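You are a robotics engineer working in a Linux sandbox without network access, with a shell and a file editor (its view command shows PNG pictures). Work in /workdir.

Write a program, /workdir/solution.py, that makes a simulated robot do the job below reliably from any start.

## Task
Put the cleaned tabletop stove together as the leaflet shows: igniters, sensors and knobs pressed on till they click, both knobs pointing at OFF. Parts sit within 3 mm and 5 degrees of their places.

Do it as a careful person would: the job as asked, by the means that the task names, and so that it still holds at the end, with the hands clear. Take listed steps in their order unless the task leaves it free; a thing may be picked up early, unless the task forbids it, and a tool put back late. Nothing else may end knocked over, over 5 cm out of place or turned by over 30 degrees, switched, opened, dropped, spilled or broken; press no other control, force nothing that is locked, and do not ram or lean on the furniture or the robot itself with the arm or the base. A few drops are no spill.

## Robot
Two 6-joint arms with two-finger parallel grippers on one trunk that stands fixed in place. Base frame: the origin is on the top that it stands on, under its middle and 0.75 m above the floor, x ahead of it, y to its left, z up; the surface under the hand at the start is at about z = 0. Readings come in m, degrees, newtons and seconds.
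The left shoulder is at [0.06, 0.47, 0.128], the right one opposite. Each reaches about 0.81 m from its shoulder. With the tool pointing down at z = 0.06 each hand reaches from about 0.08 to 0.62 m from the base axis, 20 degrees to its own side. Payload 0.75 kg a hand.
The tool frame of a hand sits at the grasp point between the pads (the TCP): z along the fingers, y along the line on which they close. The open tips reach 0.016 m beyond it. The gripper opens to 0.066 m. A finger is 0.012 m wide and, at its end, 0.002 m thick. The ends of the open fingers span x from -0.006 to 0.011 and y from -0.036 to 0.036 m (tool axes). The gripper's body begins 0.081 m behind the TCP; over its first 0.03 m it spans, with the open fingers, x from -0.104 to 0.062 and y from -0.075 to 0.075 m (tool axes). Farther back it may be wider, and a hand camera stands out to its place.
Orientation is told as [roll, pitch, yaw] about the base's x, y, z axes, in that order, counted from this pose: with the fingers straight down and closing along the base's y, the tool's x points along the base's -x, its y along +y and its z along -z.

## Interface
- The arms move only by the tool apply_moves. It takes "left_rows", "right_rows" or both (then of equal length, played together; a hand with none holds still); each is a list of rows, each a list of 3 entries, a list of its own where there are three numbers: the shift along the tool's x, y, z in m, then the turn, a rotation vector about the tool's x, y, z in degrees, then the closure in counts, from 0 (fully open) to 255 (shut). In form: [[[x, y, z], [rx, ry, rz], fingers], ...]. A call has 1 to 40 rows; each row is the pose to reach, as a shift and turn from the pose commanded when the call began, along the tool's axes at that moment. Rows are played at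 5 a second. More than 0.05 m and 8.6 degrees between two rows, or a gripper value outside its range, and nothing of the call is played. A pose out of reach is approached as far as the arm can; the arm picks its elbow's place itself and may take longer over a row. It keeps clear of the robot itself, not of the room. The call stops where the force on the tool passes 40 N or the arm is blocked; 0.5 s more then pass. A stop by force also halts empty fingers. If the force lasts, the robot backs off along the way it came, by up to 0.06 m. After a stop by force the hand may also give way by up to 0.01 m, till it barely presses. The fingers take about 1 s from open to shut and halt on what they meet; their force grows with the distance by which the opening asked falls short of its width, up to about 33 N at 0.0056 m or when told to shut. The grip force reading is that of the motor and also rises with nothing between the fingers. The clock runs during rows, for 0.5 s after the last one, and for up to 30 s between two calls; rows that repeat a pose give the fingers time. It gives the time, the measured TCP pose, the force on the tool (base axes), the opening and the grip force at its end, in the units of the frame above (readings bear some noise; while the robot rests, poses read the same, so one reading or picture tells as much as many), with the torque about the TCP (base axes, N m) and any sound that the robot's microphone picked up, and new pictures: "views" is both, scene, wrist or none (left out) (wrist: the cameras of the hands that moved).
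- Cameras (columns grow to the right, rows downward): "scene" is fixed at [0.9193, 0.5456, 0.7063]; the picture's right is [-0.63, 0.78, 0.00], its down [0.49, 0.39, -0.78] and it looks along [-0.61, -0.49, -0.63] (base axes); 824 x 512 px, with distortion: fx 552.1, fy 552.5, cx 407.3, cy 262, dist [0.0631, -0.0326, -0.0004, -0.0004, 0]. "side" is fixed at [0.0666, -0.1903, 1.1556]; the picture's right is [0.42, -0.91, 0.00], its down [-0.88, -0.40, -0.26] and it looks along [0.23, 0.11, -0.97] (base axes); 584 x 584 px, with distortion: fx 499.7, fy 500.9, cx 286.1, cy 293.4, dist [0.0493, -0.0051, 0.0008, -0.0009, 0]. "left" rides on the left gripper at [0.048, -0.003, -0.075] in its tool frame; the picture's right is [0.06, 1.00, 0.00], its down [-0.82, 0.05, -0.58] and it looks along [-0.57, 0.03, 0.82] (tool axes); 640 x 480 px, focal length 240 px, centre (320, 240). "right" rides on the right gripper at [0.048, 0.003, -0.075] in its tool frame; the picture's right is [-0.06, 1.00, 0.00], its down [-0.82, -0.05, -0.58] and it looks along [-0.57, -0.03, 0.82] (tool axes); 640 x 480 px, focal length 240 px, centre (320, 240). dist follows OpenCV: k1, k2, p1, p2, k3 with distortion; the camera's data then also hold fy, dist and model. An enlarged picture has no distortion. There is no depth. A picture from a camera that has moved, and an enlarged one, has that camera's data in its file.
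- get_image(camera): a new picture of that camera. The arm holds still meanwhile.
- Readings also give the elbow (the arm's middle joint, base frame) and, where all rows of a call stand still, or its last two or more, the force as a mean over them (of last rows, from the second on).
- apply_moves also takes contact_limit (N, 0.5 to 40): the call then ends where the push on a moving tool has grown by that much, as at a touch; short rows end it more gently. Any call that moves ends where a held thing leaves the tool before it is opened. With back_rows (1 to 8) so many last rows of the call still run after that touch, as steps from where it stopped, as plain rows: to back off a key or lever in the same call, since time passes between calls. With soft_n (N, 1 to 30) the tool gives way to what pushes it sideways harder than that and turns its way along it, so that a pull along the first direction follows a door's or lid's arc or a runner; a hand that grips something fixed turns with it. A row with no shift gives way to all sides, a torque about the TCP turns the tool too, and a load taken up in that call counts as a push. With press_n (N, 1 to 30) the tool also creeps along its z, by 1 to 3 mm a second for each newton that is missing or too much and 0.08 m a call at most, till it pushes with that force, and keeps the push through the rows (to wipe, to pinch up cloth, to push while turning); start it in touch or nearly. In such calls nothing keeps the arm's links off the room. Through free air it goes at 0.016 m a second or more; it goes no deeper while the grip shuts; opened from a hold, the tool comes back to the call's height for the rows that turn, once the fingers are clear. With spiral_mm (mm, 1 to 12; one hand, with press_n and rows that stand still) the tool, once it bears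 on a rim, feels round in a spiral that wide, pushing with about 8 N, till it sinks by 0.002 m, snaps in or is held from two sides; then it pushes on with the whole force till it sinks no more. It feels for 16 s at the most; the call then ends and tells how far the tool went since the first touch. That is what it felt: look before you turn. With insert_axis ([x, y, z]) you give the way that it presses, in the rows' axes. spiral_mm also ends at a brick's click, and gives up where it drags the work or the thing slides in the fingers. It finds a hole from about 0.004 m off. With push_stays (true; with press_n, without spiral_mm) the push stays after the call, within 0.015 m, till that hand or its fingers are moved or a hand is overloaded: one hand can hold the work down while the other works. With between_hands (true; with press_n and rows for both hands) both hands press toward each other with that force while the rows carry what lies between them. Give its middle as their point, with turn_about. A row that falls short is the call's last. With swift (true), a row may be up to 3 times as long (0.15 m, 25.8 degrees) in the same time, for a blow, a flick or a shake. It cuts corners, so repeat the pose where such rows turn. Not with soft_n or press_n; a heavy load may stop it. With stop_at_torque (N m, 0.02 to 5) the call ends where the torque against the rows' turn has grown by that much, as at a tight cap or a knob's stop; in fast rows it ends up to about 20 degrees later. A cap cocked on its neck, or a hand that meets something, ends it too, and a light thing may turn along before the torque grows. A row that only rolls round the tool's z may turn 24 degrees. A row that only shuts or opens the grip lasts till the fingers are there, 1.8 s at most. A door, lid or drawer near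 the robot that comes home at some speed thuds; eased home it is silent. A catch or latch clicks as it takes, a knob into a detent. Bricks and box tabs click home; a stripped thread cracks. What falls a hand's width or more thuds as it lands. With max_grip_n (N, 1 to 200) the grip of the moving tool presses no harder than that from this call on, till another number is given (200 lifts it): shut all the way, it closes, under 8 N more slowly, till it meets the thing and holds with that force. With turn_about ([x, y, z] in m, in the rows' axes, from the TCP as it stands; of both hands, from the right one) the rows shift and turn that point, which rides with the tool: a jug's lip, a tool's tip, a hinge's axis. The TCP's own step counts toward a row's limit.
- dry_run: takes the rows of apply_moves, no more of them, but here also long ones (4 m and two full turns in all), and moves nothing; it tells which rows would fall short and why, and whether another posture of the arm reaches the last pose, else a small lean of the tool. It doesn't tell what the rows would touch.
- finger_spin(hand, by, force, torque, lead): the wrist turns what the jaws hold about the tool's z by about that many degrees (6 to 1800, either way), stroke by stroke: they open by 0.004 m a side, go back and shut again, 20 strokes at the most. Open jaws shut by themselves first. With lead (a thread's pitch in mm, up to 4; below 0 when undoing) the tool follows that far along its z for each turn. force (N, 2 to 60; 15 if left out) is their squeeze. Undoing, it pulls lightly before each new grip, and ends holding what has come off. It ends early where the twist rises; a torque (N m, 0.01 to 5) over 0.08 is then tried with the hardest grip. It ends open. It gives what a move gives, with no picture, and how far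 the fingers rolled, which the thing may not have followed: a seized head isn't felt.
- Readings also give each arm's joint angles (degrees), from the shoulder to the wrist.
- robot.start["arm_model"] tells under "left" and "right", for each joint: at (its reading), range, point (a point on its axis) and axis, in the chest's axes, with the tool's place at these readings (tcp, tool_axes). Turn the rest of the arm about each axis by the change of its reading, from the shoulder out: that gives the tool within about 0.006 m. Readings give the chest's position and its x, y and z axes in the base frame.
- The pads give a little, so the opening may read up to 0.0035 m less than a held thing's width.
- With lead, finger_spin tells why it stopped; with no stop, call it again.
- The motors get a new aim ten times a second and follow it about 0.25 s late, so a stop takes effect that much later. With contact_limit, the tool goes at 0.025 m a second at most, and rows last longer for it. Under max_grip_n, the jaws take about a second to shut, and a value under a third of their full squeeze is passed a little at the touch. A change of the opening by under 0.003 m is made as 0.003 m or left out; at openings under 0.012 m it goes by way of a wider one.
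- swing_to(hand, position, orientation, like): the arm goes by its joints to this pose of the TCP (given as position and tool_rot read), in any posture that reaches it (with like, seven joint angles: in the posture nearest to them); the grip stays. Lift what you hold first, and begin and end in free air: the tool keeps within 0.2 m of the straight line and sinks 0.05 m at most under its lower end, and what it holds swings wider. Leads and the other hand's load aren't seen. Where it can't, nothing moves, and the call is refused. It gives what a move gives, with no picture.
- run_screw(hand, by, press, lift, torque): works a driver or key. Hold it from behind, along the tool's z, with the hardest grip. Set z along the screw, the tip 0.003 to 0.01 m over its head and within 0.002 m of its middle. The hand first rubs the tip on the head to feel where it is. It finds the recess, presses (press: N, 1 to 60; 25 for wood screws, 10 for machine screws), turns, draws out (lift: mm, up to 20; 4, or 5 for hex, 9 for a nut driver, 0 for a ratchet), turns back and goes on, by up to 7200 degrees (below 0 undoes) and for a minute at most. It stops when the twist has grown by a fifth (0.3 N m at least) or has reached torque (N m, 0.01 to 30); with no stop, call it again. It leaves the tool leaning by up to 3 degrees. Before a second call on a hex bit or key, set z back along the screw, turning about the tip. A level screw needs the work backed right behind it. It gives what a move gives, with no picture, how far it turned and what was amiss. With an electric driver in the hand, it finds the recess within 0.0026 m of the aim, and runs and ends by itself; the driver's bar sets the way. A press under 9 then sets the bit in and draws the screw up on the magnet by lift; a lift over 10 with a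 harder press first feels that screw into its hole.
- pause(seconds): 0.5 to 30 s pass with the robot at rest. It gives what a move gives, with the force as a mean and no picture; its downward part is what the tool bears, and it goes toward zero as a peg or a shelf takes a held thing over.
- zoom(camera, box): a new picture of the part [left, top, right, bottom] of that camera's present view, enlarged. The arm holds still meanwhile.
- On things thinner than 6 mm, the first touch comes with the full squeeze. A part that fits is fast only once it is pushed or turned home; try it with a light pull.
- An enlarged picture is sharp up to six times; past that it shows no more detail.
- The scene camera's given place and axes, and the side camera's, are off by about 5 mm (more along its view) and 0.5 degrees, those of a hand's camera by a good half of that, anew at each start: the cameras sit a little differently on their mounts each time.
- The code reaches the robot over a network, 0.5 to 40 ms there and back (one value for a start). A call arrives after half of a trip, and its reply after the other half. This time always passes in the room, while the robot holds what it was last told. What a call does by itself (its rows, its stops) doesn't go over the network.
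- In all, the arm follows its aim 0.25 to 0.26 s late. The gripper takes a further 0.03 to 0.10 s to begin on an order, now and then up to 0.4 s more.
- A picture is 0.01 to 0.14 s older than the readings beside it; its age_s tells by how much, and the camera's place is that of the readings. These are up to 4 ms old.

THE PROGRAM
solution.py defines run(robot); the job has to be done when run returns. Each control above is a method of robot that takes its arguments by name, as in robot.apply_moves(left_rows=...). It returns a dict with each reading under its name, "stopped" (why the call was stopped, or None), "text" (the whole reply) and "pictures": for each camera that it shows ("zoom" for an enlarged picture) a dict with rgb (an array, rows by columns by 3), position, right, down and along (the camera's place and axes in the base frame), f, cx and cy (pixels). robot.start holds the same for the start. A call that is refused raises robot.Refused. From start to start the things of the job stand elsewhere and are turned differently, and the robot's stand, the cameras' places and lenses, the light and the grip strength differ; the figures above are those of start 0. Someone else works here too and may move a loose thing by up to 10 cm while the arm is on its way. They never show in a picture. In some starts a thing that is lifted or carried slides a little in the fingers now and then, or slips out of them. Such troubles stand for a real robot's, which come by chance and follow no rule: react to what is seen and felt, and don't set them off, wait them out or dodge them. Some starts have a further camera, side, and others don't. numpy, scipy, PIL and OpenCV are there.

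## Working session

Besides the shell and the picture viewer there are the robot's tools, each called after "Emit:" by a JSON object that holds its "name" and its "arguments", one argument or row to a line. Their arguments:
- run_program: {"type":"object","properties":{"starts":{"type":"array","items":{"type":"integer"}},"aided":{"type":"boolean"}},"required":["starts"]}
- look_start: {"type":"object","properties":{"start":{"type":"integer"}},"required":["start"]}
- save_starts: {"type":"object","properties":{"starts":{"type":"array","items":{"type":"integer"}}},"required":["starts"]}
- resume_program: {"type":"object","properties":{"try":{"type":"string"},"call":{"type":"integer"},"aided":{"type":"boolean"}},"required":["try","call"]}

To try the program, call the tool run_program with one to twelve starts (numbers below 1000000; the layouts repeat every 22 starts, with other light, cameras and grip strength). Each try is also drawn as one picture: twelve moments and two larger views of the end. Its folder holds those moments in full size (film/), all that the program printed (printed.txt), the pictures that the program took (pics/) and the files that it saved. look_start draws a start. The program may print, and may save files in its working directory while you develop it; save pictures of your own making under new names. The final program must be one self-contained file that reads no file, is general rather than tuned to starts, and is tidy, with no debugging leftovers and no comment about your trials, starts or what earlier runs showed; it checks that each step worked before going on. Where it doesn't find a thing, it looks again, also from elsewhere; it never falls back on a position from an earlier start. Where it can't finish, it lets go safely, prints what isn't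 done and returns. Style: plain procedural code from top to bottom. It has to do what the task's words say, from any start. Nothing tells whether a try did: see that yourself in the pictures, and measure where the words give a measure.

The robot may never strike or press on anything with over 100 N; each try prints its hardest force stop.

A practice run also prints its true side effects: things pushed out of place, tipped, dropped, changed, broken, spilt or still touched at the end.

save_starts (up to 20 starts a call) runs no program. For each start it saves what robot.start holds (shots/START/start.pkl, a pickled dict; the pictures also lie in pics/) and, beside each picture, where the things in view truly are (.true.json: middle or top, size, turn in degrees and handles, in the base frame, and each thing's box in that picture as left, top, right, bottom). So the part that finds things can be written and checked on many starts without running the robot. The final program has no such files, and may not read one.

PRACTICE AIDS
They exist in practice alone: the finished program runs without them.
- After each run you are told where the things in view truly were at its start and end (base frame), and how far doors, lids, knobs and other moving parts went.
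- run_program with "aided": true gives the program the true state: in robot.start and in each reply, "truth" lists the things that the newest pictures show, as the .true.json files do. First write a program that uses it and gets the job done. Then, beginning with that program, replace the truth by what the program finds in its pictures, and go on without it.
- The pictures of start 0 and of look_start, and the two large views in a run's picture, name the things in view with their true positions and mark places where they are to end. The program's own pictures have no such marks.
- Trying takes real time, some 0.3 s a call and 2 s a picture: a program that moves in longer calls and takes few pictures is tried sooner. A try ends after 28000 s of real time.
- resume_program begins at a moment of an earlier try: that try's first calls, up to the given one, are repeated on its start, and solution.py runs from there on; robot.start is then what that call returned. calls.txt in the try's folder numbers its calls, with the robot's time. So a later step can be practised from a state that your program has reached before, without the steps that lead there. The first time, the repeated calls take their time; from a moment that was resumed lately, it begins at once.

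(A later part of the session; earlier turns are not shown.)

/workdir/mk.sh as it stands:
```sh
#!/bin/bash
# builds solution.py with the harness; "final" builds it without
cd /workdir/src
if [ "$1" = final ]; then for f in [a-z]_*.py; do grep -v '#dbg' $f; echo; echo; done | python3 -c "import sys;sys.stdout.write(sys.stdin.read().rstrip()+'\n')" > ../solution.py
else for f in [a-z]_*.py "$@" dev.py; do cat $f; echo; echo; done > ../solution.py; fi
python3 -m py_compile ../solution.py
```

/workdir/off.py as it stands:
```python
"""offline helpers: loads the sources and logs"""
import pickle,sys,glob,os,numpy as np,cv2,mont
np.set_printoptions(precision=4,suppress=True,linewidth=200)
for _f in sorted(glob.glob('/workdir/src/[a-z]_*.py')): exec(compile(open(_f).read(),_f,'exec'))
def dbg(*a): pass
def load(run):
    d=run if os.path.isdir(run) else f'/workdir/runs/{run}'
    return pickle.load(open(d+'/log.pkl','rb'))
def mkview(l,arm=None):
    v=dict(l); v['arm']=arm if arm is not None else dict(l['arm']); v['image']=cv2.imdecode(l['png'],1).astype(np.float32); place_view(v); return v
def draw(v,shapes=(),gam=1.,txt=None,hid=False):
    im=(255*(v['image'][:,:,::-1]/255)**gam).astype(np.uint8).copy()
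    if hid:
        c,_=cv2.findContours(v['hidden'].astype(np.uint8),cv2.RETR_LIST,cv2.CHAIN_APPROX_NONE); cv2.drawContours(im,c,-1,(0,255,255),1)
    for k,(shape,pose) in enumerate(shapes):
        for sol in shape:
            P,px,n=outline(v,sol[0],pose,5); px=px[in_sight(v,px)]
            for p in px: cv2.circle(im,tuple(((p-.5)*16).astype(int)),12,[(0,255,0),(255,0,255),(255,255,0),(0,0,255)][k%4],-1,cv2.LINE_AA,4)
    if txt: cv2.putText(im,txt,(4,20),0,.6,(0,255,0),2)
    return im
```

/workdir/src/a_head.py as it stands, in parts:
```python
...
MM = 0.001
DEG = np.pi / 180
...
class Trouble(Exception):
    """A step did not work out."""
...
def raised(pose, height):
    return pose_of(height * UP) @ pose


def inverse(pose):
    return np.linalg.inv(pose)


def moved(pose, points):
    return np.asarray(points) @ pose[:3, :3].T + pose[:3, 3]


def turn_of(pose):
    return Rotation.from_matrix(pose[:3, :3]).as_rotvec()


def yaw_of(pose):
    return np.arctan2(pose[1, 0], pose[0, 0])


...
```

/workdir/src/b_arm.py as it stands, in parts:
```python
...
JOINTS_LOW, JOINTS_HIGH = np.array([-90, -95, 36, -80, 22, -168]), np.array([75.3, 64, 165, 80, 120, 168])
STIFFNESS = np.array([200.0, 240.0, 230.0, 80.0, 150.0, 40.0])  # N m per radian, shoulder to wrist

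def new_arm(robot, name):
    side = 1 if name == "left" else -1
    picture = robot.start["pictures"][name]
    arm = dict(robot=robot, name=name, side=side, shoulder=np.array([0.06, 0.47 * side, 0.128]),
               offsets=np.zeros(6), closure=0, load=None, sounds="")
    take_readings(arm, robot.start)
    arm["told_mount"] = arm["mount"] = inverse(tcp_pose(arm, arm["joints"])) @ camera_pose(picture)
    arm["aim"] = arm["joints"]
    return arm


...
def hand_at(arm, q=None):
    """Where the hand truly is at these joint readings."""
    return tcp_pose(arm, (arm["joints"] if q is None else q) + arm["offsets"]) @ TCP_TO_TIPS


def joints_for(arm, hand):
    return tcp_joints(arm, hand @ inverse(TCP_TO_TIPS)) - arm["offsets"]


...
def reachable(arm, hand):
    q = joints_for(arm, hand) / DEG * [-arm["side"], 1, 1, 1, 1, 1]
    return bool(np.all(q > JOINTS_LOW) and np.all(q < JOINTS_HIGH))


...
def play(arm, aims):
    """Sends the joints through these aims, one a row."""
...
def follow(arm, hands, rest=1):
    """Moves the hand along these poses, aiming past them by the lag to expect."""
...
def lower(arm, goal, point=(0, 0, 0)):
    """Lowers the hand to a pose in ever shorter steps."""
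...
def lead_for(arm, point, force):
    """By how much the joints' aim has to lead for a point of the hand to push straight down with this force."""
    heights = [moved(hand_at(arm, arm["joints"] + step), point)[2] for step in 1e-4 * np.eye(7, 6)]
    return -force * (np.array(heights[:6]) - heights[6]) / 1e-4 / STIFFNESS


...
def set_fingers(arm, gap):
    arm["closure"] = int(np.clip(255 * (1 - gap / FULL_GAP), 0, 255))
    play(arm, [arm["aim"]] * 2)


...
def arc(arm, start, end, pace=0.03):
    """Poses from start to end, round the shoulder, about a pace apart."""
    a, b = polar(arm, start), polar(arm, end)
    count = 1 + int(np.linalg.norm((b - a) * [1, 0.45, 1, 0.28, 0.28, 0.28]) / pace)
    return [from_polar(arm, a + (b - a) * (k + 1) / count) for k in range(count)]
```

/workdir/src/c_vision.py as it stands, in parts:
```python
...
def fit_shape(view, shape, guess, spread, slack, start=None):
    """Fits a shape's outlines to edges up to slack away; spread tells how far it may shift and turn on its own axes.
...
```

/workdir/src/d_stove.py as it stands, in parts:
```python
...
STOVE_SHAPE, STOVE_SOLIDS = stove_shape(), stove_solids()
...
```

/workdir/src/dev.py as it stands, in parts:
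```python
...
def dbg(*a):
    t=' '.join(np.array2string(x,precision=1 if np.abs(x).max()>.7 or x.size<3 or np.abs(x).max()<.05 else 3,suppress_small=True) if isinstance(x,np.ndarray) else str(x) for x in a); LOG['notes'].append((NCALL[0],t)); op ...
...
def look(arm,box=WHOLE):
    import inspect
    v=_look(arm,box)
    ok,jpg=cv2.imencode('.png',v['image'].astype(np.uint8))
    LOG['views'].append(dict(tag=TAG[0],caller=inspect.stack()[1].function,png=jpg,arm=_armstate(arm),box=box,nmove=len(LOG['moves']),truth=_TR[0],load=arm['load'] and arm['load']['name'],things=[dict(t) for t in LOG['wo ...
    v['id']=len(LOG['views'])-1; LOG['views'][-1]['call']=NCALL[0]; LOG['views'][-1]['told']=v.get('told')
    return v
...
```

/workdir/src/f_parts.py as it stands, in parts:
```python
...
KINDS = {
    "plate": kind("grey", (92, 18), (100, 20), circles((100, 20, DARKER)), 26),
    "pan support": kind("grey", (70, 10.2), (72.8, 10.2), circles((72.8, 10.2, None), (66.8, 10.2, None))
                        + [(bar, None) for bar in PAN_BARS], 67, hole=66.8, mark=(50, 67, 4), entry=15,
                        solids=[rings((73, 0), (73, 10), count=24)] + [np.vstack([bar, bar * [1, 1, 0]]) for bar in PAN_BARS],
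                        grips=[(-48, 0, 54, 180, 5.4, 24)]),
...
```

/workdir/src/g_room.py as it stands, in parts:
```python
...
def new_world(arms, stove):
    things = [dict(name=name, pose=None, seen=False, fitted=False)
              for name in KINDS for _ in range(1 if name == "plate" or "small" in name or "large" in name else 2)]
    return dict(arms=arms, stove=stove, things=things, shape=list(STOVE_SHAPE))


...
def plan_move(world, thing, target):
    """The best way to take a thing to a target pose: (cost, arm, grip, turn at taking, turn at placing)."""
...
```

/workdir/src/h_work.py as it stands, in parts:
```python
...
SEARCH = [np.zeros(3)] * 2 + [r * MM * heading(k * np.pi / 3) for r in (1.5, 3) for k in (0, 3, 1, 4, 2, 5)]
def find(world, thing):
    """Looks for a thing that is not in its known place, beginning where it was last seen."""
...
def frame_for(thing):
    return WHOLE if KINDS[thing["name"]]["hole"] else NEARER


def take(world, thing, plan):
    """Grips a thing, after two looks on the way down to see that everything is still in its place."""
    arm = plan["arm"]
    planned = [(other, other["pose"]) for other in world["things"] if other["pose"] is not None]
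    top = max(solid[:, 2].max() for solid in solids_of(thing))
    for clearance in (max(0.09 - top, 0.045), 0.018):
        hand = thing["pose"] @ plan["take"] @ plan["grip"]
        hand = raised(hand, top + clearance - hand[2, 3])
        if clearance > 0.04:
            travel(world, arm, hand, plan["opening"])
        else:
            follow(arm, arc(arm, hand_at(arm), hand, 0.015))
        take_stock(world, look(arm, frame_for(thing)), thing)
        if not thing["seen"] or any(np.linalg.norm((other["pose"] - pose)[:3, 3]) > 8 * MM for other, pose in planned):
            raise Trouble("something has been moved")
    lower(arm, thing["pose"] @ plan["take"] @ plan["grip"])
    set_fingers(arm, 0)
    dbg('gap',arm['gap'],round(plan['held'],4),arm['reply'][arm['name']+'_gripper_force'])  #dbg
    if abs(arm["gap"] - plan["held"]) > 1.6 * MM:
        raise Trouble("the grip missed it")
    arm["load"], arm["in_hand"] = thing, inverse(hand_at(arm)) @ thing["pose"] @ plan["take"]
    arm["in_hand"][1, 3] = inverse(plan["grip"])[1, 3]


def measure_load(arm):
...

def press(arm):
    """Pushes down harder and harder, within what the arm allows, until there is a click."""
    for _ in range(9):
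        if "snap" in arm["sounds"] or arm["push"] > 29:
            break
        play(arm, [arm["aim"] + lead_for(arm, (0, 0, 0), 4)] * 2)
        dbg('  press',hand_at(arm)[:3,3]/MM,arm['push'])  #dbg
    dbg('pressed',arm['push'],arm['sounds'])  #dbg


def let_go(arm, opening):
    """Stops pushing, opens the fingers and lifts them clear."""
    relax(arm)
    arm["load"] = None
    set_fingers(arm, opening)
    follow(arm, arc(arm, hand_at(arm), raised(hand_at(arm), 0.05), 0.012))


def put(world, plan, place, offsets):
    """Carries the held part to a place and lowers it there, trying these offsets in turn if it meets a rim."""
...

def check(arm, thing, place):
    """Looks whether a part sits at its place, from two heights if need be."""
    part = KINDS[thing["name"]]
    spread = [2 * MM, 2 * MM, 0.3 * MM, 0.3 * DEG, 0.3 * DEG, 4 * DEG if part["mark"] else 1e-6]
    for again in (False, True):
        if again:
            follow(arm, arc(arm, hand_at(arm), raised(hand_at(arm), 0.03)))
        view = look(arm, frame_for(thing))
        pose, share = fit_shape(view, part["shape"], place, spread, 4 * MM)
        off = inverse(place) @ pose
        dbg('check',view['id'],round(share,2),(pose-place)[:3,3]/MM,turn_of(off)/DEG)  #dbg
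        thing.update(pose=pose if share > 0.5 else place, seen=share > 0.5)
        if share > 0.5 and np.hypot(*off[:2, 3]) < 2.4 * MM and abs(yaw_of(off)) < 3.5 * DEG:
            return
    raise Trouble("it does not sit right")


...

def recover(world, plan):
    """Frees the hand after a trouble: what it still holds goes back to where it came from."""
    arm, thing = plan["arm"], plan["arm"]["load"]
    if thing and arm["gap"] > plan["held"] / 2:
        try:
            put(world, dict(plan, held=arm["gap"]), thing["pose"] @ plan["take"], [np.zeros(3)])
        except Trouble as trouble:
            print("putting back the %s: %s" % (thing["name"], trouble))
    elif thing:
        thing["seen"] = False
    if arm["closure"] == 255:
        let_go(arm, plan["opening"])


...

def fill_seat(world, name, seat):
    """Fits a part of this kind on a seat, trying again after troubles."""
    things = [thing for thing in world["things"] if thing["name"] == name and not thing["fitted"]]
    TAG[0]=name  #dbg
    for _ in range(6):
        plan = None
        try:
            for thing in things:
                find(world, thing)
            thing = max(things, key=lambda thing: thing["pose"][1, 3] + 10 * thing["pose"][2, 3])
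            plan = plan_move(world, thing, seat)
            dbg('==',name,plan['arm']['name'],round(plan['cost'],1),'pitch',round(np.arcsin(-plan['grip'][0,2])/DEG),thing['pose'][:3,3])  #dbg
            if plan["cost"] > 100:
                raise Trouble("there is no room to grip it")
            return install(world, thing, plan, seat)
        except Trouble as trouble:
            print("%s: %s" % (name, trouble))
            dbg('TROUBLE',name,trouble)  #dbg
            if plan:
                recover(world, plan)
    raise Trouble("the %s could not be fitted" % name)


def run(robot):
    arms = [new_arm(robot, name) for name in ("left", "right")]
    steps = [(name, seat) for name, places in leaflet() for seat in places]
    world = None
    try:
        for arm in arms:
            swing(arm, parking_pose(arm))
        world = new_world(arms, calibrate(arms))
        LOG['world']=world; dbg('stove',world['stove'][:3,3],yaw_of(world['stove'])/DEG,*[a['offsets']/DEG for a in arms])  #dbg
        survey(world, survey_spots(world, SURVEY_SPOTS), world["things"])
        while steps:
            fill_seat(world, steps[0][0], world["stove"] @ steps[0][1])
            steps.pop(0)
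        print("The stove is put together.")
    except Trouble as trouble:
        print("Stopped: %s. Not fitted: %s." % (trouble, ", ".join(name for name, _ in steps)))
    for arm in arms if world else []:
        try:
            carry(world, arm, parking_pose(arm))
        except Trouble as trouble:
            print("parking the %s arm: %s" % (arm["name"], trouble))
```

```bash
cd /workdir && for s in 44 45 46 47 49 50 51 53 55 57 60 61; do echo "== $s: $(tail -1 runs/022_start$s/printed.txt | cut -c1-150)"; done; grep -v "  sink\|  press" runs/022_start46/dbg.txt | sed -n '/== knob/,$p' | head -70
```

```text
== 44: The stove is put together.
== 45: The stove is put together.
== 46: Stopped: the knob could not be fitted. Not fitted: knob.
== 47: The stove is put together.
== 49: The stove is put together.
== 50: Stopped: the knob could not be fitted. Not fitted: knob, knob.
== 51: The stove is put together.
== 53: parking the right arm: the arm fell short
== 55: The stove is put together.
== 57: The stove is put together.
== 60: The stove is put together.
== 61: The stove is put together.
560 == knob left 0.0 pitch 0 [0.226 0.069 0.   ]
570 lowered 3 [ 0.3 -0.5  0.8] [ 0.004 -0.05  -0.222]
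571 gap 0.0089 0.0086 33.2
573 in hand 98 0.88 1 [-0.7  0.9  0.6] [-0.04   0.364 -0.155] 0.0089
577 lowered 4 [ 0.   0.4 -0.9] [-0.021  0.241  0.046]
583 rests [ 0.7 -0.6  1.4] 9.0 0.4
586    reply: None snap []
586 pressed 20.0 snap
590 check 99 0.89 [ 0.3 -0.8 -0.5] [ 0.015  0.01  -0.187]
590 == knob right 0.0 pitch 0 [ 0.193 -0.056 -0.   ]
600 lowered 3 [ 0.236 -0.418  0.562] [0.004 0.019 0.263]
601 gap 0.0089 0.0086 32.9
603 in hand 102 0.72 1 [ 0.1 -2.2  0.1] [ 1.6 -0.8 -4.6] 0.0089
608 lowered 5 [-0.3 -0.6 -0.9] [-1.3 -1.3 -0. ]
614 rests [ 0.2 -0.3  1.6] 7.6 0.3
617    reply: None snap []
617 pressed 21.3 snap
621 check 103 0.92 [ 0.139  0.173 -0.455] [ 0.1 -0.  -4.7]
623 check 104 0.91 [-0.141  0.094 -0.54 ] [ 0.  -0.  -4.6]
623 TROUBLE knob it does not sit right
623 == knob right 0.0 pitch 0 [ 0.323 -0.147  0.066]
630 lowered 3 [-0.097 -0.032  0.643] [ 0.115 -0.243  0.007]
631 gap 0.0089 0.0086 32.9
632    reply: None pop []
633 in hand 107 0.72 1 [ 0.1 -2.5 -0.5] [ 0.7  0.3 -5.2] 0.0089
638 lowered 5 [-0.2 -0.6 -0.9] [-0.281 -0.15  -0.006]
644 rests [-0.1 -0.2  1.3] 9.8 0.5
646    reply: None snap []
646 pressed 21.1 popsnap
650 check 108 0.92 [-0.068  0.076 -0.466] [ 0.1  0.1 -5.3]
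652 check 109 0.93 [-0.045  0.048 -0.569] [ 0.  -0.1 -5.3]
652 TROUBLE knob it does not sit right
652 == knob right 0.0 pitch 0 [ 0.323 -0.147  0.066]
659 lowered 3 [-0.4  0.   0.9] [ 0.145 -0.221 -0.172]
660 gap 0.0089 0.0086 32.9
661    reply: None pop []
662 in hand 112 0.71 1 [-0.  -2.6 -0. ] [ 0.7  0.1 -5.4] 0.0089
666 lowered 4 [0.058 0.001 0.443] [-0.602 -0.216 -0.012]
672 rests [ 0.5 -0.1  0.8] 11.5 0.7
674    reply: None snap []
674 pressed 15.1 popsnap
678 check 113 0.89 [ 0.041  0.194 -0.34 ] [ 0.1  0.1 -5.6]
680 check 114 0.9 [ 0.087  0.079 -0.558] [ 0.  -0.  -5.6]
680 TROUBLE knob it does not sit right
680 == knob right 0.0 pitch 0 [ 0.323 -0.147  0.066]
687 lowered 3 [ 0.1 -0.8 -0.6] [-0.118 -0.117  0.107]
688 gap 0.0089 0.0086 32.8
689    reply: None pop []
690 in hand 117 0.7 1 [-0.4 -2.4 -0.2] [ 1.4  0.7 -4.7] 0.0089
694 lowered 4 [0.  0.1 0.9] [-0.089 -0.554 -0.034]
703    reply: None snap []
704 rests [ 0.267 -0.61  -0.252] 13.3 0.5
704 pressed 13.3 popsnap
708 check 118 0.91 [-0.035 -0.201 -0.39 ] [ 0.1  0.  -4.6]
710 check 119 0.92 [-0.168 -0.099 -0.522] [-0.  -0.  -4.7]
710 TROUBLE knob it does not sit right
710 == knob right 0.0 pitch 0 [ 0.323 -0.147  0.066]
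718 lowered 4 [ 0.192  0.    -0.505] [ 0.146 -0.328 -0.029]
719 gap 0.0089 0.0086 33.0
720    reply: None pop []
721 in hand 122 0.7 1 [-0.1 -2.4 -0.7] [ 1.3  0.4 -4.6] 0.0089
727 lowered 6 [-0.7 -0.4 -2.1] [-0.64  -0.511 -0.089]
733 rests [-0.2 -0.3  1.3] 6.8 0.2
735    reply: None snap []
735 pressed 15.9 popsnap
739 check 123 0.9 [ 0.096 -0.13  -0.369] [ 0.   0.1 -4.7]
741 check 124 0.94 [-0.148  0.109 -0.506] [ 0.  -0.  -4.7]
741 TROUBLE knob it does not sit right
741 == knob right 0.0 pitch 0 [ 0.323 -0.147  0.066]
748 lowered 3 [0.7 0.2 0.9] [-0.078 -0.095  0.039]
```

```bash
cd /workdir && grep -v "  sink" runs/022_start50/dbg.txt | sed -n '/== knob/,$p' | head -90; ls runs/022_start50
```

```text
519 == knob right 0.0 pitch 0 [ 0.221 -0.057 -0.001]
527 lowered 3 [-0.514 -0.501  0.652] [-0.376 -0.209  0.03 ]
528 gap 0.009 0.0086 28.2
530 in hand 93 0.72 1 [ 0.1 -1.6  0.6] [ 0.8  0.2 -5. ] 0.009
534 lowered 4 [-0.416 -0.132 -0.244] [-0.245 -0.082  0.185]
541 rests [-0.4 -0.   1.1] 9.9 0.3
542   press [310.1 -62.7  82.9] 14.9
543    reply: None snap []
543   press [309.8 -63.1  82.2] 18.3
543 pressed 18.3 snap
547 check 94 0.9 [-0.071 -0.318 -0.69 ] [-0.  -0.  -5.3]
549 check 95 0.93 [-0.401 -0.347 -0.556] [-0.  -0.2 -5.1]
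549 TROUBLE knob it does not sit right
549 == knob right 0.0 pitch 0 [ 0.31  -0.065  0.065]
556 lowered 3 [-1.1 -1.4 -1.1] [-0.149 -0.162 -0.006]
557 gap 0.009 0.0086 28.3
558    reply: None pop []
559 in hand 98 0.69 1 [ 0.6 -1.8 -0.7] [ 0.3 -0.1 -5. ] 0.009
564 lowered 5 [-0.8 -1.3 -3. ] [-0.7 -0.   0.1]
566 rests [-0.7 -1.2 11.3] 10.0 0.0
568 in hand 99 0.93 1 [-0.129 -0.191  0.008] [-1.1 -0.2  4.7] 0.009
572 lowered 4 [-0.147  0.324  0.682] [ 0.101  0.255 -0.099]
575 rests [ 0.3  0.7 11.2] 5.1 1.1
577 in hand 100 0.92 1 [ 0.026  0.004 -0.072] [ 0.182 -0.088  0.313] 0.009
581 lowered 4 [-0.7 -0.7 -1.9] [-0.58   0.16  -0.218]
584 rests [ 0.5  1.8 11.3] 11.6 -1.3
586 in hand 101 0.9 1 [-0.023 -0.003  0.06 ] [0.139 0.077 0.121] 0.009
592 lowered 6 [-0.122  0.07  -0.479] [ 0.086 -0.354 -0.147]
595 rests [-0.2 -0.4 11.3] 9.2 0.1
597 in hand 102 0.9 1 [-0.  0. -0.] [0.076 0.166 0.087] 0.009
601 lowered 4 [-0.9 -0.4  0.3] [-0.183 -0.091  0.071]
604 rests [-0.3  0.2 11.3] 6.4 -1.2
606 in hand 103 0.9 1 [ 0. -0.  0.] [ 0.051 -0.106  0.024] 0.009
611 lowered 5 [-0.029  0.434 -0.103] [ 0.168 -0.392 -0.059]
615 rests [ 0.1 -0.1 11.2] 9.0 0.5
617 in hand 104 0.9 1 [-0.088 -0.008  0.233] [-0.039  0.268 -0.075] 0.009
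622 lowered 5 [ 0.1 -0.4 -1. ] [-0.098  0.073 -0.081]
625 rests [ 0.6  1.3 10.8] 5.0 -0.2
627 in hand 105 0.9 1 [-0.  0. -0.] [0.028 0.147 0.041] 0.009
632 lowered 5 [-1.  -1.8 -2.2] [-0.321  0.314 -0.031]
636 rests [ 1.1  1.6 10.9] 14.3 0.3
638 in hand 106 0.9 1 [ 0. -0.  0.] [ 0.21  -0.015  0.051] 0.009
644 lowered 6 [-0.2  0.8 -1.5] [ 0.074  0.01  -0.173]
646 rests [-0.7  0.3 10.9] 7.8 -0.2
648 in hand 107 0.92 1 [-0.  0.  0.] [-0.096  0.186 -0.011] 0.009
655 lowered 7 [-0.1  0.2  0.9] [ 0.368 -0.1    0.037]
658 rests [-0.7 -0.9 10.3] 4.0 1.1
660 in hand 108 0.91 1 [-0.095 -0.006  0.192] [-0.061  0.386 -0.018] 0.009
664 lowered 4 [-0.2  0.5 -1.4] [ 0.333  0.184 -0.042]
667 rests [-0.2 -0.4 10.7] 9.1 1.0
669 in hand 109 0.92 1 [-0.  0.  0.] [-0.05   0.096 -0.01 ] 0.009
676 lowered 7 [-0.5  0.   0.8] [ 0.384  0.078 -0.04 ]
681 rests [-0.8  0.3 10. ] 8.8 0.6
683 in hand 110 0.93 1 [-0. -0.  0.] [-0.011  0.071 -0.046] 0.009
687 lowered 4 [-0.7 -0.9 -0. ] [0.088 0.447 0.109]
690 rests [ 0.2  0.3 10.7] 9.2 1.4
692 in hand 111 0.91 1 [-0. -0.  0.] [0. 0. 0.] 0.009
697 lowered 5 [-0.2 -0.3 -1.4] [-0.048  0.376 -0.011]
700 rests [ 0.2  0.4 10.7] 10.6 0.5
700 TROUBLE knob it would not go in
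702 in hand 112 0.92 1 [ 0. -0.  0.] [-0. -0. -0.] 0.009
707 lowered 5 [-0.1  0.4 -0.8] [ 0.01   0.377 -0.051]
710 rests [-0.1  0.7 11.3] 12.2 0.2
713 == knob right 0.0 pitch 0 [ 0.311 -0.065  0.065]
715 lost knob 113 0.16346153846153846 [ 0.311 -0.065  0.065]
715 TROUBLE knob something has been moved
858 TROUBLE knob it was not found
1002 TROUBLE knob it was not found
1146 TROUBLE knob it was not found
calls.txt
dbg.txt
film
film.png
log.pkl
pics
printed.txt
solution.py
```

```bash
cd /workdir && for d in runs/021*; do grep -H "DROP\|LANDED" $d/dbg.txt | sed 's/runs.021_start//; s/.dbg.txt//' | cut -c1-230; done; cat tmp/mv.py
```

```text
22:67 DROP flame sensor 13 17 [0.408 0.005 0.108] from [0.189 0.011 0.001]
22:78 LANDED flame sensor 30 False [('flame sensor', [0.376, -0.02, 0.064], 91, -82.0)]
22:89 DROP flame sensor 14 18 [ 0.403 -0.178  0.1  ] from [ 0.18  -0.04   0.002]
22:100 LANDED flame sensor 36 False [('flame sensor', [0.376, -0.02, 0.064], 91, -82.0)]
23:207 DROP drip ring 13 23 [ 0.467 -0.191  0.201] from [ 0.555 -0.354 -0.002]
23:218 LANDED drip ring 49 False [('drip ring', [0.427, 0.037, 0.066], 0, -112.0), ('large flame ring', [0.337, 0.4, 0.008], 0, -72.0), ('drip ring', [0.44, -0.279, 0.042], 33, -49.0), ('small flame ring', [0.412, -0.355, 0.008], 
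23:231 DROP large burner base 14 26 [0.382 0.176 0.124] from [ 0.245  0.37  -0.   ]
23:241 LANDED large burner base 55 False [('large burner base', [0.428, 0.193, 0.014], 180, -96.0), ('small burner base', [0.331, -0.475, 0.014], 0, -60.0)]
24:91 DROP flame sensor 9 18 [ 0.346 -0.142  0.108] from [ 0.204 -0.124  0.002]
24:102 LANDED flame sensor 33 False [('flame sensor', [0.402, 0.009, 0.08], 0, 160.0)]
25:90 DROP flame sensor 6 19 [ 0.247 -0.213  0.105] from [ 0.186 -0.21   0.   ]
25:101 LANDED flame sensor 33 True [('flame sensor', [0.402, -0.091, 0.08], 0, 132.0)]
25:177 DROP igniter 12 16 [ 0.395 -0.223  0.102] from [ 0.241 -0.19   0.003]
25:188 LANDED igniter 48 False [('igniter', [0.402, -0.035, 0.08], 0, -86.0), ('igniter', [0.402, -0.219, 0.082], 0, 117.0)]
25:200 DROP drip ring 12 18 [ 0.418 -0.07   0.121] from [ 0.46   0.14  -0.001]
25:211 LANDED drip ring 54 False [('drip ring', [0.455, 0.088, 0.036], 27, -70.0), ('large flame ring', [0.332, 0.263, 0.008], 0, -89.0), ('drip ring', [0.535, -0.472, 0.008], 0, -85.0), ('small flame ring', [0.347, -0.602, 0.008]
25:289 DROP large flame ring 19 27 [ 0.425 -0.031  0.121] from [ 0.333  0.259 -0.   ]
25:299 LANDED large flame ring 68 False [('drip ring', [0.461, 0.11, 0.008], 0, -69.0), ('large flame ring', [0.426, 0.014, 0.066], 0, -55.0), ('drip ring', [0.429, -0.246, 0.066], 0, -68.0), ('small flame ring', [0.347, -0.602, 0
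26:63 DROP flame sensor 9 17 [0.341 0.01  0.104] from [ 0.181 -0.026 -0.   ]
26:74 LANDED flame sensor 28 False [('flame sensor', [0.288, 0.002, 0.075], 0, 172.0)]
26:114 DROP igniter 14 17 [0.402 0.068 0.104] from [ 0.229 -0.02   0.001]
26:125 LANDED igniter 38 False [('igniter', [0.433, 0.077, 0.069], 90, -68.0), ('igniter', [0.257, -0.126, 0.017], 0, -165.0)]
26:166 DROP drip ring 7 21 [0.456 0.179 0.127] from [ 0.462  0.236 -0.002]
26:177 LANDED drip ring 48 True [('drip ring', [0.466, 0.222, 0.008], 0, -87.0), ('large flame ring', [0.327, 0.391, 0.008], 0, -84.0), ('drip ring', [0.508, -0.367, 0.008], 0, -102.0), ('small flame ring', [0.335, -0.487, 0.008],
26:244 DROP large burner base 16 21 [0.424 0.041 0.125] from [ 0.167  0.275 -0.   ]
26:254 LANDED large burner base 62 False [('large burner base', [0.393, 0.04, 0.079], 48, -53.0), ('small burner base', [0.163, -0.352, 0.014], 0, -115.0)]
26:266 DROP small burner base 21 22 [ 0.427 -0.143  0.115] from [ 0.162 -0.352 -0.001]
26:276 LANDED small burner base 68 False [('large burner base', [0.393, 0.04, 0.079], 48, -53.0), ('small burner base', [0.425, -0.146, 0.087], 16, -146.0)]
26:287 DROP large flame ring 17 24 [0.425 0.07  0.119] from [ 0.324  0.394 -0.001]
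26:297 LANDED large flame ring 74 False [('drip ring', [0.427, 0.037, 0.066], 0, -73.0), ('large flame ring', [0.434, 0.142, 0.028], 90, -180.0), ('drip ring', [0.427, -0.147, 0.066], 0, -55.0), ('small flame ring', [0.335, -0.487
26:334 DROP large burner cap 17 28 [0.442 0.196 0.127] from [ 0.268  0.479 -0.001]
26:344 LANDED large burner cap 84 True [('large burner cap', [0.435, 0.243, 0.007], 0, -101.0), ('small burner cap', [0.488, -0.492, 0.007], 0, -89.0)]
26:758 DROP pan support 20 25 [0.425 0.041 0.138] from [ 0.303  0.244 -0.002]
26:769 LANDED pan support 209 False [('pan support', [0.418, 0.057, 0.102], 9, -172.0), ('pan support', [0.285, -0.347, 0.034], 0, -86.0)]
26:875 DROP knob 16 21 [0.307 0.039 0.123] from [ 0.22   0.063 -0.   ]
26:886 LANDED knob 229 False [('knob bezel', [0.311, 0.037, 0.062], 0, -26.0), ('knob bezel', [0.309, -0.147, 0.062], 0, -129.0), ('stove knob', [0.249, 0.071, 0.017], 90, -101.0)]
26:899 DROP knob 10 13 [ 0.306 -0.145  0.108] from [ 0.207 -0.129 -0.001]
26:910 LANDED knob 235 False [('knob bezel', [0.311, 0.037, 0.062], 0, -26.0), ('knob bezel', [0.309, -0.147, 0.062], 0, -129.0), ('stove knob', [0.249, 0.071, 0.017], 90, -101.0)]
31:65 DROP flame sensor 12 17 [ 0.408 -0.091  0.11 ] from [ 0.196 -0.131  0.001]
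31:76 LANDED flame sensor 29 False [('flame sensor', [0.361, -0.091, 0.075], 0, -157.0)]
31:87 DROP flame sensor 7 18 [ 0.298 -0.225  0.106] from [ 0.213 -0.215  0.001]
31:98 LANDED flame sensor 35 False [('flame sensor', [0.361, -0.091, 0.075], 0, -157.0)]
31:109 DROP igniter 17 26 [ 0.372 -0.049  0.106] from [ 0.232 -0.164  0.003]
31:120 LANDED igniter 41 False [('igniter', [0.196, -0.176, 0.017], 0, -179.0), ('igniter', [0.324, -0.064, 0.071], 60, -98.0)]
31:131 DROP igniter 20 28 [ 0.384 -0.208  0.105] from [ 0.2   -0.173  0.003]
31:142 LANDED igniter 47 False [('igniter', [0.353, -0.197, 0.075], 0, -121.0), ('igniter', [0.324, -0.064, 0.071], 59, -98.0)]
31:154 DROP drip ring 3 21 [0.506 0.142 0.105] from [ 0.505  0.14  -0.002]
31:165 LANDED drip ring 53 True [('drip ring', [0.502, 0.142, 0.008], 0, -94.0), ('large flame ring', [0.338, 0.264, 0.008], 0, -82.0), ('drip ring', [0.456, -0.434, 0.008], 0, -86.0), ('small flame ring', [0.339, -0.589, 0.008], 
31:203 DROP drip ring 13 17 [ 0.431 -0.247  0.123] from [ 0.457 -0.434  0.   ]
31:214 LANDED drip ring 63 False [('drip ring', [0.428, -0.064, 0.066], 0, -80.0), ('large flame ring', [0.338, 0.264, 0.008], 0, -82.0), ('drip ring', [0.428, -0.246, 0.066], 0, -43.0), ('small flame ring', [0.339, -0.589, 0.008]
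31:226 DROP large burner base 21 23 [ 0.433 -0.062  0.116] from [0.123 0.138 0.001]
31:236 LANDED large burner base 69 False [('large burner base', [0.428, -0.063, 0.077], 0, -20.0), ('small burner base', [0.179, -0.584, 0.014], 0, -116.0)]
38:233 DROP drip ring 16 19 [ 0.379 -0.198  0.122] from [ 0.415 -0.394 -0.001]
38:244 LANDED drip ring 53 False [('drip ring', [0.378, -0.014, 0.066], 0, -76.0), ('large flame ring', [0.293, 0.315, 0.008], 0, -102.0), ('drip ring', [0.378, -0.196, 0.066], 0, -73.0), ('small flame ring', [0.298, -0.52, 0.008]
38:285 DROP small burner base 15 28 [ 0.366 -0.371  0.122] from [ 0.214 -0.515 -0.   ]
38:295 LANDED small burner base 63 False [('large burner base', [0.378, -0.013, 0.077], 0, -137.0), ('small burner base', [0.397, -0.496, 0.022], 152, 164.0)]
38:307 DROP large flame ring 11 24 [0.362 0.158 0.122] from [ 0.296  0.315 -0.   ]
38:317 LANDED large flame ring 69 False [('drip ring', [0.378, -0.014, 0.066], 0, -76.0), ('large flame ring', [0.343, 0.209, 0.008], 0, -124.0), ('drip ring', [0.378, -0.196, 0.066], 0, -73.0), ('small flame ring', [0.298, -0.52,
39:67 DROP flame sensor 17 20 [0.353 0.009 0.102] from [ 0.125 -0.002  0.001]
39:78 LANDED flame sensor 29 False [('flame sensor', [0.354, 0.032, 0.069], 90, 174.0)]
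39:101 DROP igniter 6 19 [0.238 0.013 0.106] from [ 0.187 -0.001  0.002]
39:112 LANDED igniter 35 False [('igniter', [0.198, 0.03, 0.01], 74, -162.0), ('igniter', [0.187, -0.045, 0.017], 0, 174.0)]
39:124 DROP igniter 23 33 [ 0.324 -0.104  0.106] from [ 0.185 -0.042  0.002]
39:135 LANDED igniter 41 False [('igniter', [0.198, 0.03, 0.01], 74, -162.0), ('igniter', [0.336, -0.108, 0.064], 90, -91.0)]
39:362 DROP large flame ring 12 25 [0.366 0.195 0.12 ] from [ 0.279  0.37  -0.   ]
39:372 LANDED large flame ring 71 True [('drip ring', [0.377, 0.037, 0.066], 0, -166.0), ('large flame ring', [0.355, 0.234, 0.008], 0, -135.0), ('drip ring', [0.379, -0.148, 0.072], 6, -33.0), ('small flame ring', [0.368, -0.469,
import sys; sys.path.insert(0,'/workdir')
from off import *
ims=[];C={}
for a in sys.argv[3:]:
    r,s,i=a.split('/'); L=C.setdefault((r,s),None) or load('%s_start%s'%(r,s)); C[r,s]=L; l=L['views'][int(i)]; ims.append(draw(mkview(l),[],.8,a+' '+l['tag']))
mont.montage(ims,'tmp/a.png',int(sys.argv[1]),int(sys.argv[2]))
```

```bash
cd /workdir && cp -r src src_022 && python3 - <<'EOF'
import re
def sub(f,a,b):
    s=open(f).read(); assert s.count(a)==1,(f,a,s.count(a)); open(f,'w').write(s.replace(a,b))
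sub('src/b_arm.py','''STIFFNESS = np''','''JOINTS_SPARE = np.array([0.7, 4, 12, 60, 4, 6])  # by how much those ranges may be passed on the way
STIFFNESS = np''')
sub('src/b_arm.py','''        q = joints_for(arm, hand)
        q[0] = -arm["side"] * min(-arm["side"] * q[0], (JOINTS_HIGH[0] + 0.7) * DEG)
''','''        q = np.clip(joints_for(arm, hand) / arm["units"], JOINTS_LOW - JOINTS_SPARE, JOINTS_HIGH + JOINTS_SPARE) * arm["units"]
''')
sub('src/b_arm.py','''    q = joints_for(arm, hand) / DEG * [-arm["side"], 1, 1, 1, 1, 1]
''','''    q = joints_for(arm, hand) / arm["units"]
''')
sub('src/b_arm.py','''               offsets=np.zeros(6), closure''','''               units=np.array([-side, 1, 1, 1, 1, 1]) * DEG, offsets=np.zeros(6), closure''')
sub('src/h_work.py','''    """Grips a thing, after two looks on the way down to see that everything is still in its place."""''','''    """Grips a thing, after two looks on the way down; returns False instead if they show that something was moved."""''')
sub('src/h_work.py','''        if not thing["seen"] or any(np.linalg.norm((other["pose"] - pose)[:3, 3]) > 8 * MM for other, pose in planned):
            raise Trouble("something has been moved")
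''','''        if not thing["seen"] or any(np.abs(other["pose"] - pose)[:3].dot([0.02, 0, 0, 1]).max() > 7 * MM for other, pose in planned):
            dbg('MOVED')  #dbg
            return False
''')
sub('src/h_work.py','''    arm["in_hand"][1, 3] = inverse(plan["grip"])[1, 3]
''','''    arm["in_hand"][1, 3] = inverse(plan["grip"])[1, 3]
    return True
''')
s=open('src/h_work.py').read()
a=s.index('def press(arm)'); b=s.index('def let_go')
s=s[:a]+'''def clicked(arm):
    return arm["sounds"].rfind("snap") > arm["sounds"].rfind("pop")


def press(arm):
    """Pushes down harder and harder, within what the arm allows, until there is a click."""
    for _ in range(9):
        if clicked(arm) or arm["push"] > 29:
            break
        play(arm, [arm["aim"] + lead_for(arm, (0, 0, 0), 4)] * 2)
        dbg('  press',hand_at(arm)[:3,3]/MM,arm['push'])  #dbg
    dbg('pressed',arm['push'],arm['sounds'])  #dbg


'''+s[b:]
a=s.index('def check(arm'); b=s.index('def recover')
s=s[:a]+'''def sits_right(arm, thing, place):
    """Looks whether a part sits at its place, from two heights if need be."""
    part = KINDS[thing["name"]]
    spread = [2 * MM, 2 * MM, 0.3 * MM, 0.3 * DEG, 0.3 * DEG, 4 * DEG if part["mark"] else 1e-6]
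    for again in (False, True):
        if again:
            follow(arm, arc(arm, hand_at(arm), raised(hand_at(arm), 0.03)))
        view = look(arm, frame_for(thing))
        pose, share = fit_shape(view, part["shape"], place, spread, 4 * MM)
        off = inverse(place) @ pose
        dbg('check',view['id'],round(share,2),(pose-place)[:3,3]/MM,turn_of(off)/DEG)  #dbg
        thing.update(pose=pose if share > 0.5 else place, seen=share > 0.5)
        if share > 0.5 and np.hypot(*off[:2, 3]) < 2.4 * MM and abs(yaw_of(off)) < 3 * DEG:
            return True
    return False


def install(world, thing, plan, seat):
    """Puts the held part on its seat, presses it till it clicks if it is to, and checks it."""
    arm, part, place = plan["arm"], KINDS[thing["name"]], seat @ plan["put"]
    arm["sounds"] = ""
    put(world, plan, place, SEARCH)
    if part["clicks"]:
        press(arm)
    thing["pose"] = place
    let_go(arm, plan["opening"])
    right = sits_right(arm, thing, place)
    for _ in range(3 if part["clicks"] else 0):
        if thing["seen"] and not (right and clicked(arm)):
            lower(arm, raised(place @ plan["grip"], part["clicks"] * MM))
            set_fingers(arm, 0)
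            press(arm)
            let_go(arm, plan["opening"])
            right = sits_right(arm, thing, place)
    if not (clicked(arm) if part["clicks"] else right):
        raise Trouble("it did not click" if part["clicks"] else "it does not sit right")
    if not right:
        print("The %s has clicked, but was not seen to sit exactly right." % thing["name"])
    thing["fitted"] = True


'''+s[b:]
a=s.index('def fill_seat'); b=s.index('def run(')
s=s[:a]+'''def fill_seat(world, name, seat):
    """Fits a part of this kind on a seat of the stove, trying again after troubles."""
    things = [thing for thing in world["things"] if thing["name"] == name and not thing["fitted"]]
    TAG[0]=name  #dbg
    for _ in range(8):
        plan = None
        try:
            for thing in things:
                find(world, thing)
            thing = max(things, key=lambda thing: thing["pose"][1, 3] + 10 * thing["pose"][2, 3])
            plan = plan_move(world, thing, world["stove"] @ seat)
            dbg('==',name,plan['arm']['name'],round(plan['cost'],1),'pitch',round(np.arcsin(-plan['grip'][0,2])/DEG),thing['pose'][:3,3])  #dbg
            if plan["cost"] > 100:
                raise Trouble("there is no room to grip it")
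            if take(world, thing, plan):
                return install(world, thing, plan, world["stove"] @ seat)
        except Trouble as trouble:
            print("%s: %s" % (name, trouble))
            dbg('TROUBLE',name,trouble)  #dbg
            if plan:
                recover(world, plan)
    raise Trouble("the %s could not be fitted" % name)


'''+s[b:]
s=s.replace('''fill_seat(world, steps[0][0], world["stove"] @ steps[0][1])''','''fill_seat(world, *steps[0])''')
open('src/h_work.py','w').write(s)
sub('src/g_room.py',', things=things, shape=list(STOVE_SHAPE))',', things=things)')
EOF
./mk.sh && grep -n "units" src/*.py | head
```

```text
src/b_arm.py:19:               units=np.array([-side, 1, 1, 1, 1, 1]) * DEG, offsets=np.zeros(6), closure=0, load=None, sounds="")
src/b_arm.py:57:    q = joints_for(arm, hand) / arm["units"]
src/b_arm.py:109:        q = np.clip(joints_for(arm, hand) / arm["units"], JOINTS_LOW - JOINTS_SPARE, JOINTS_HIGH + JOINTS_SPARE) * arm["units"]
```

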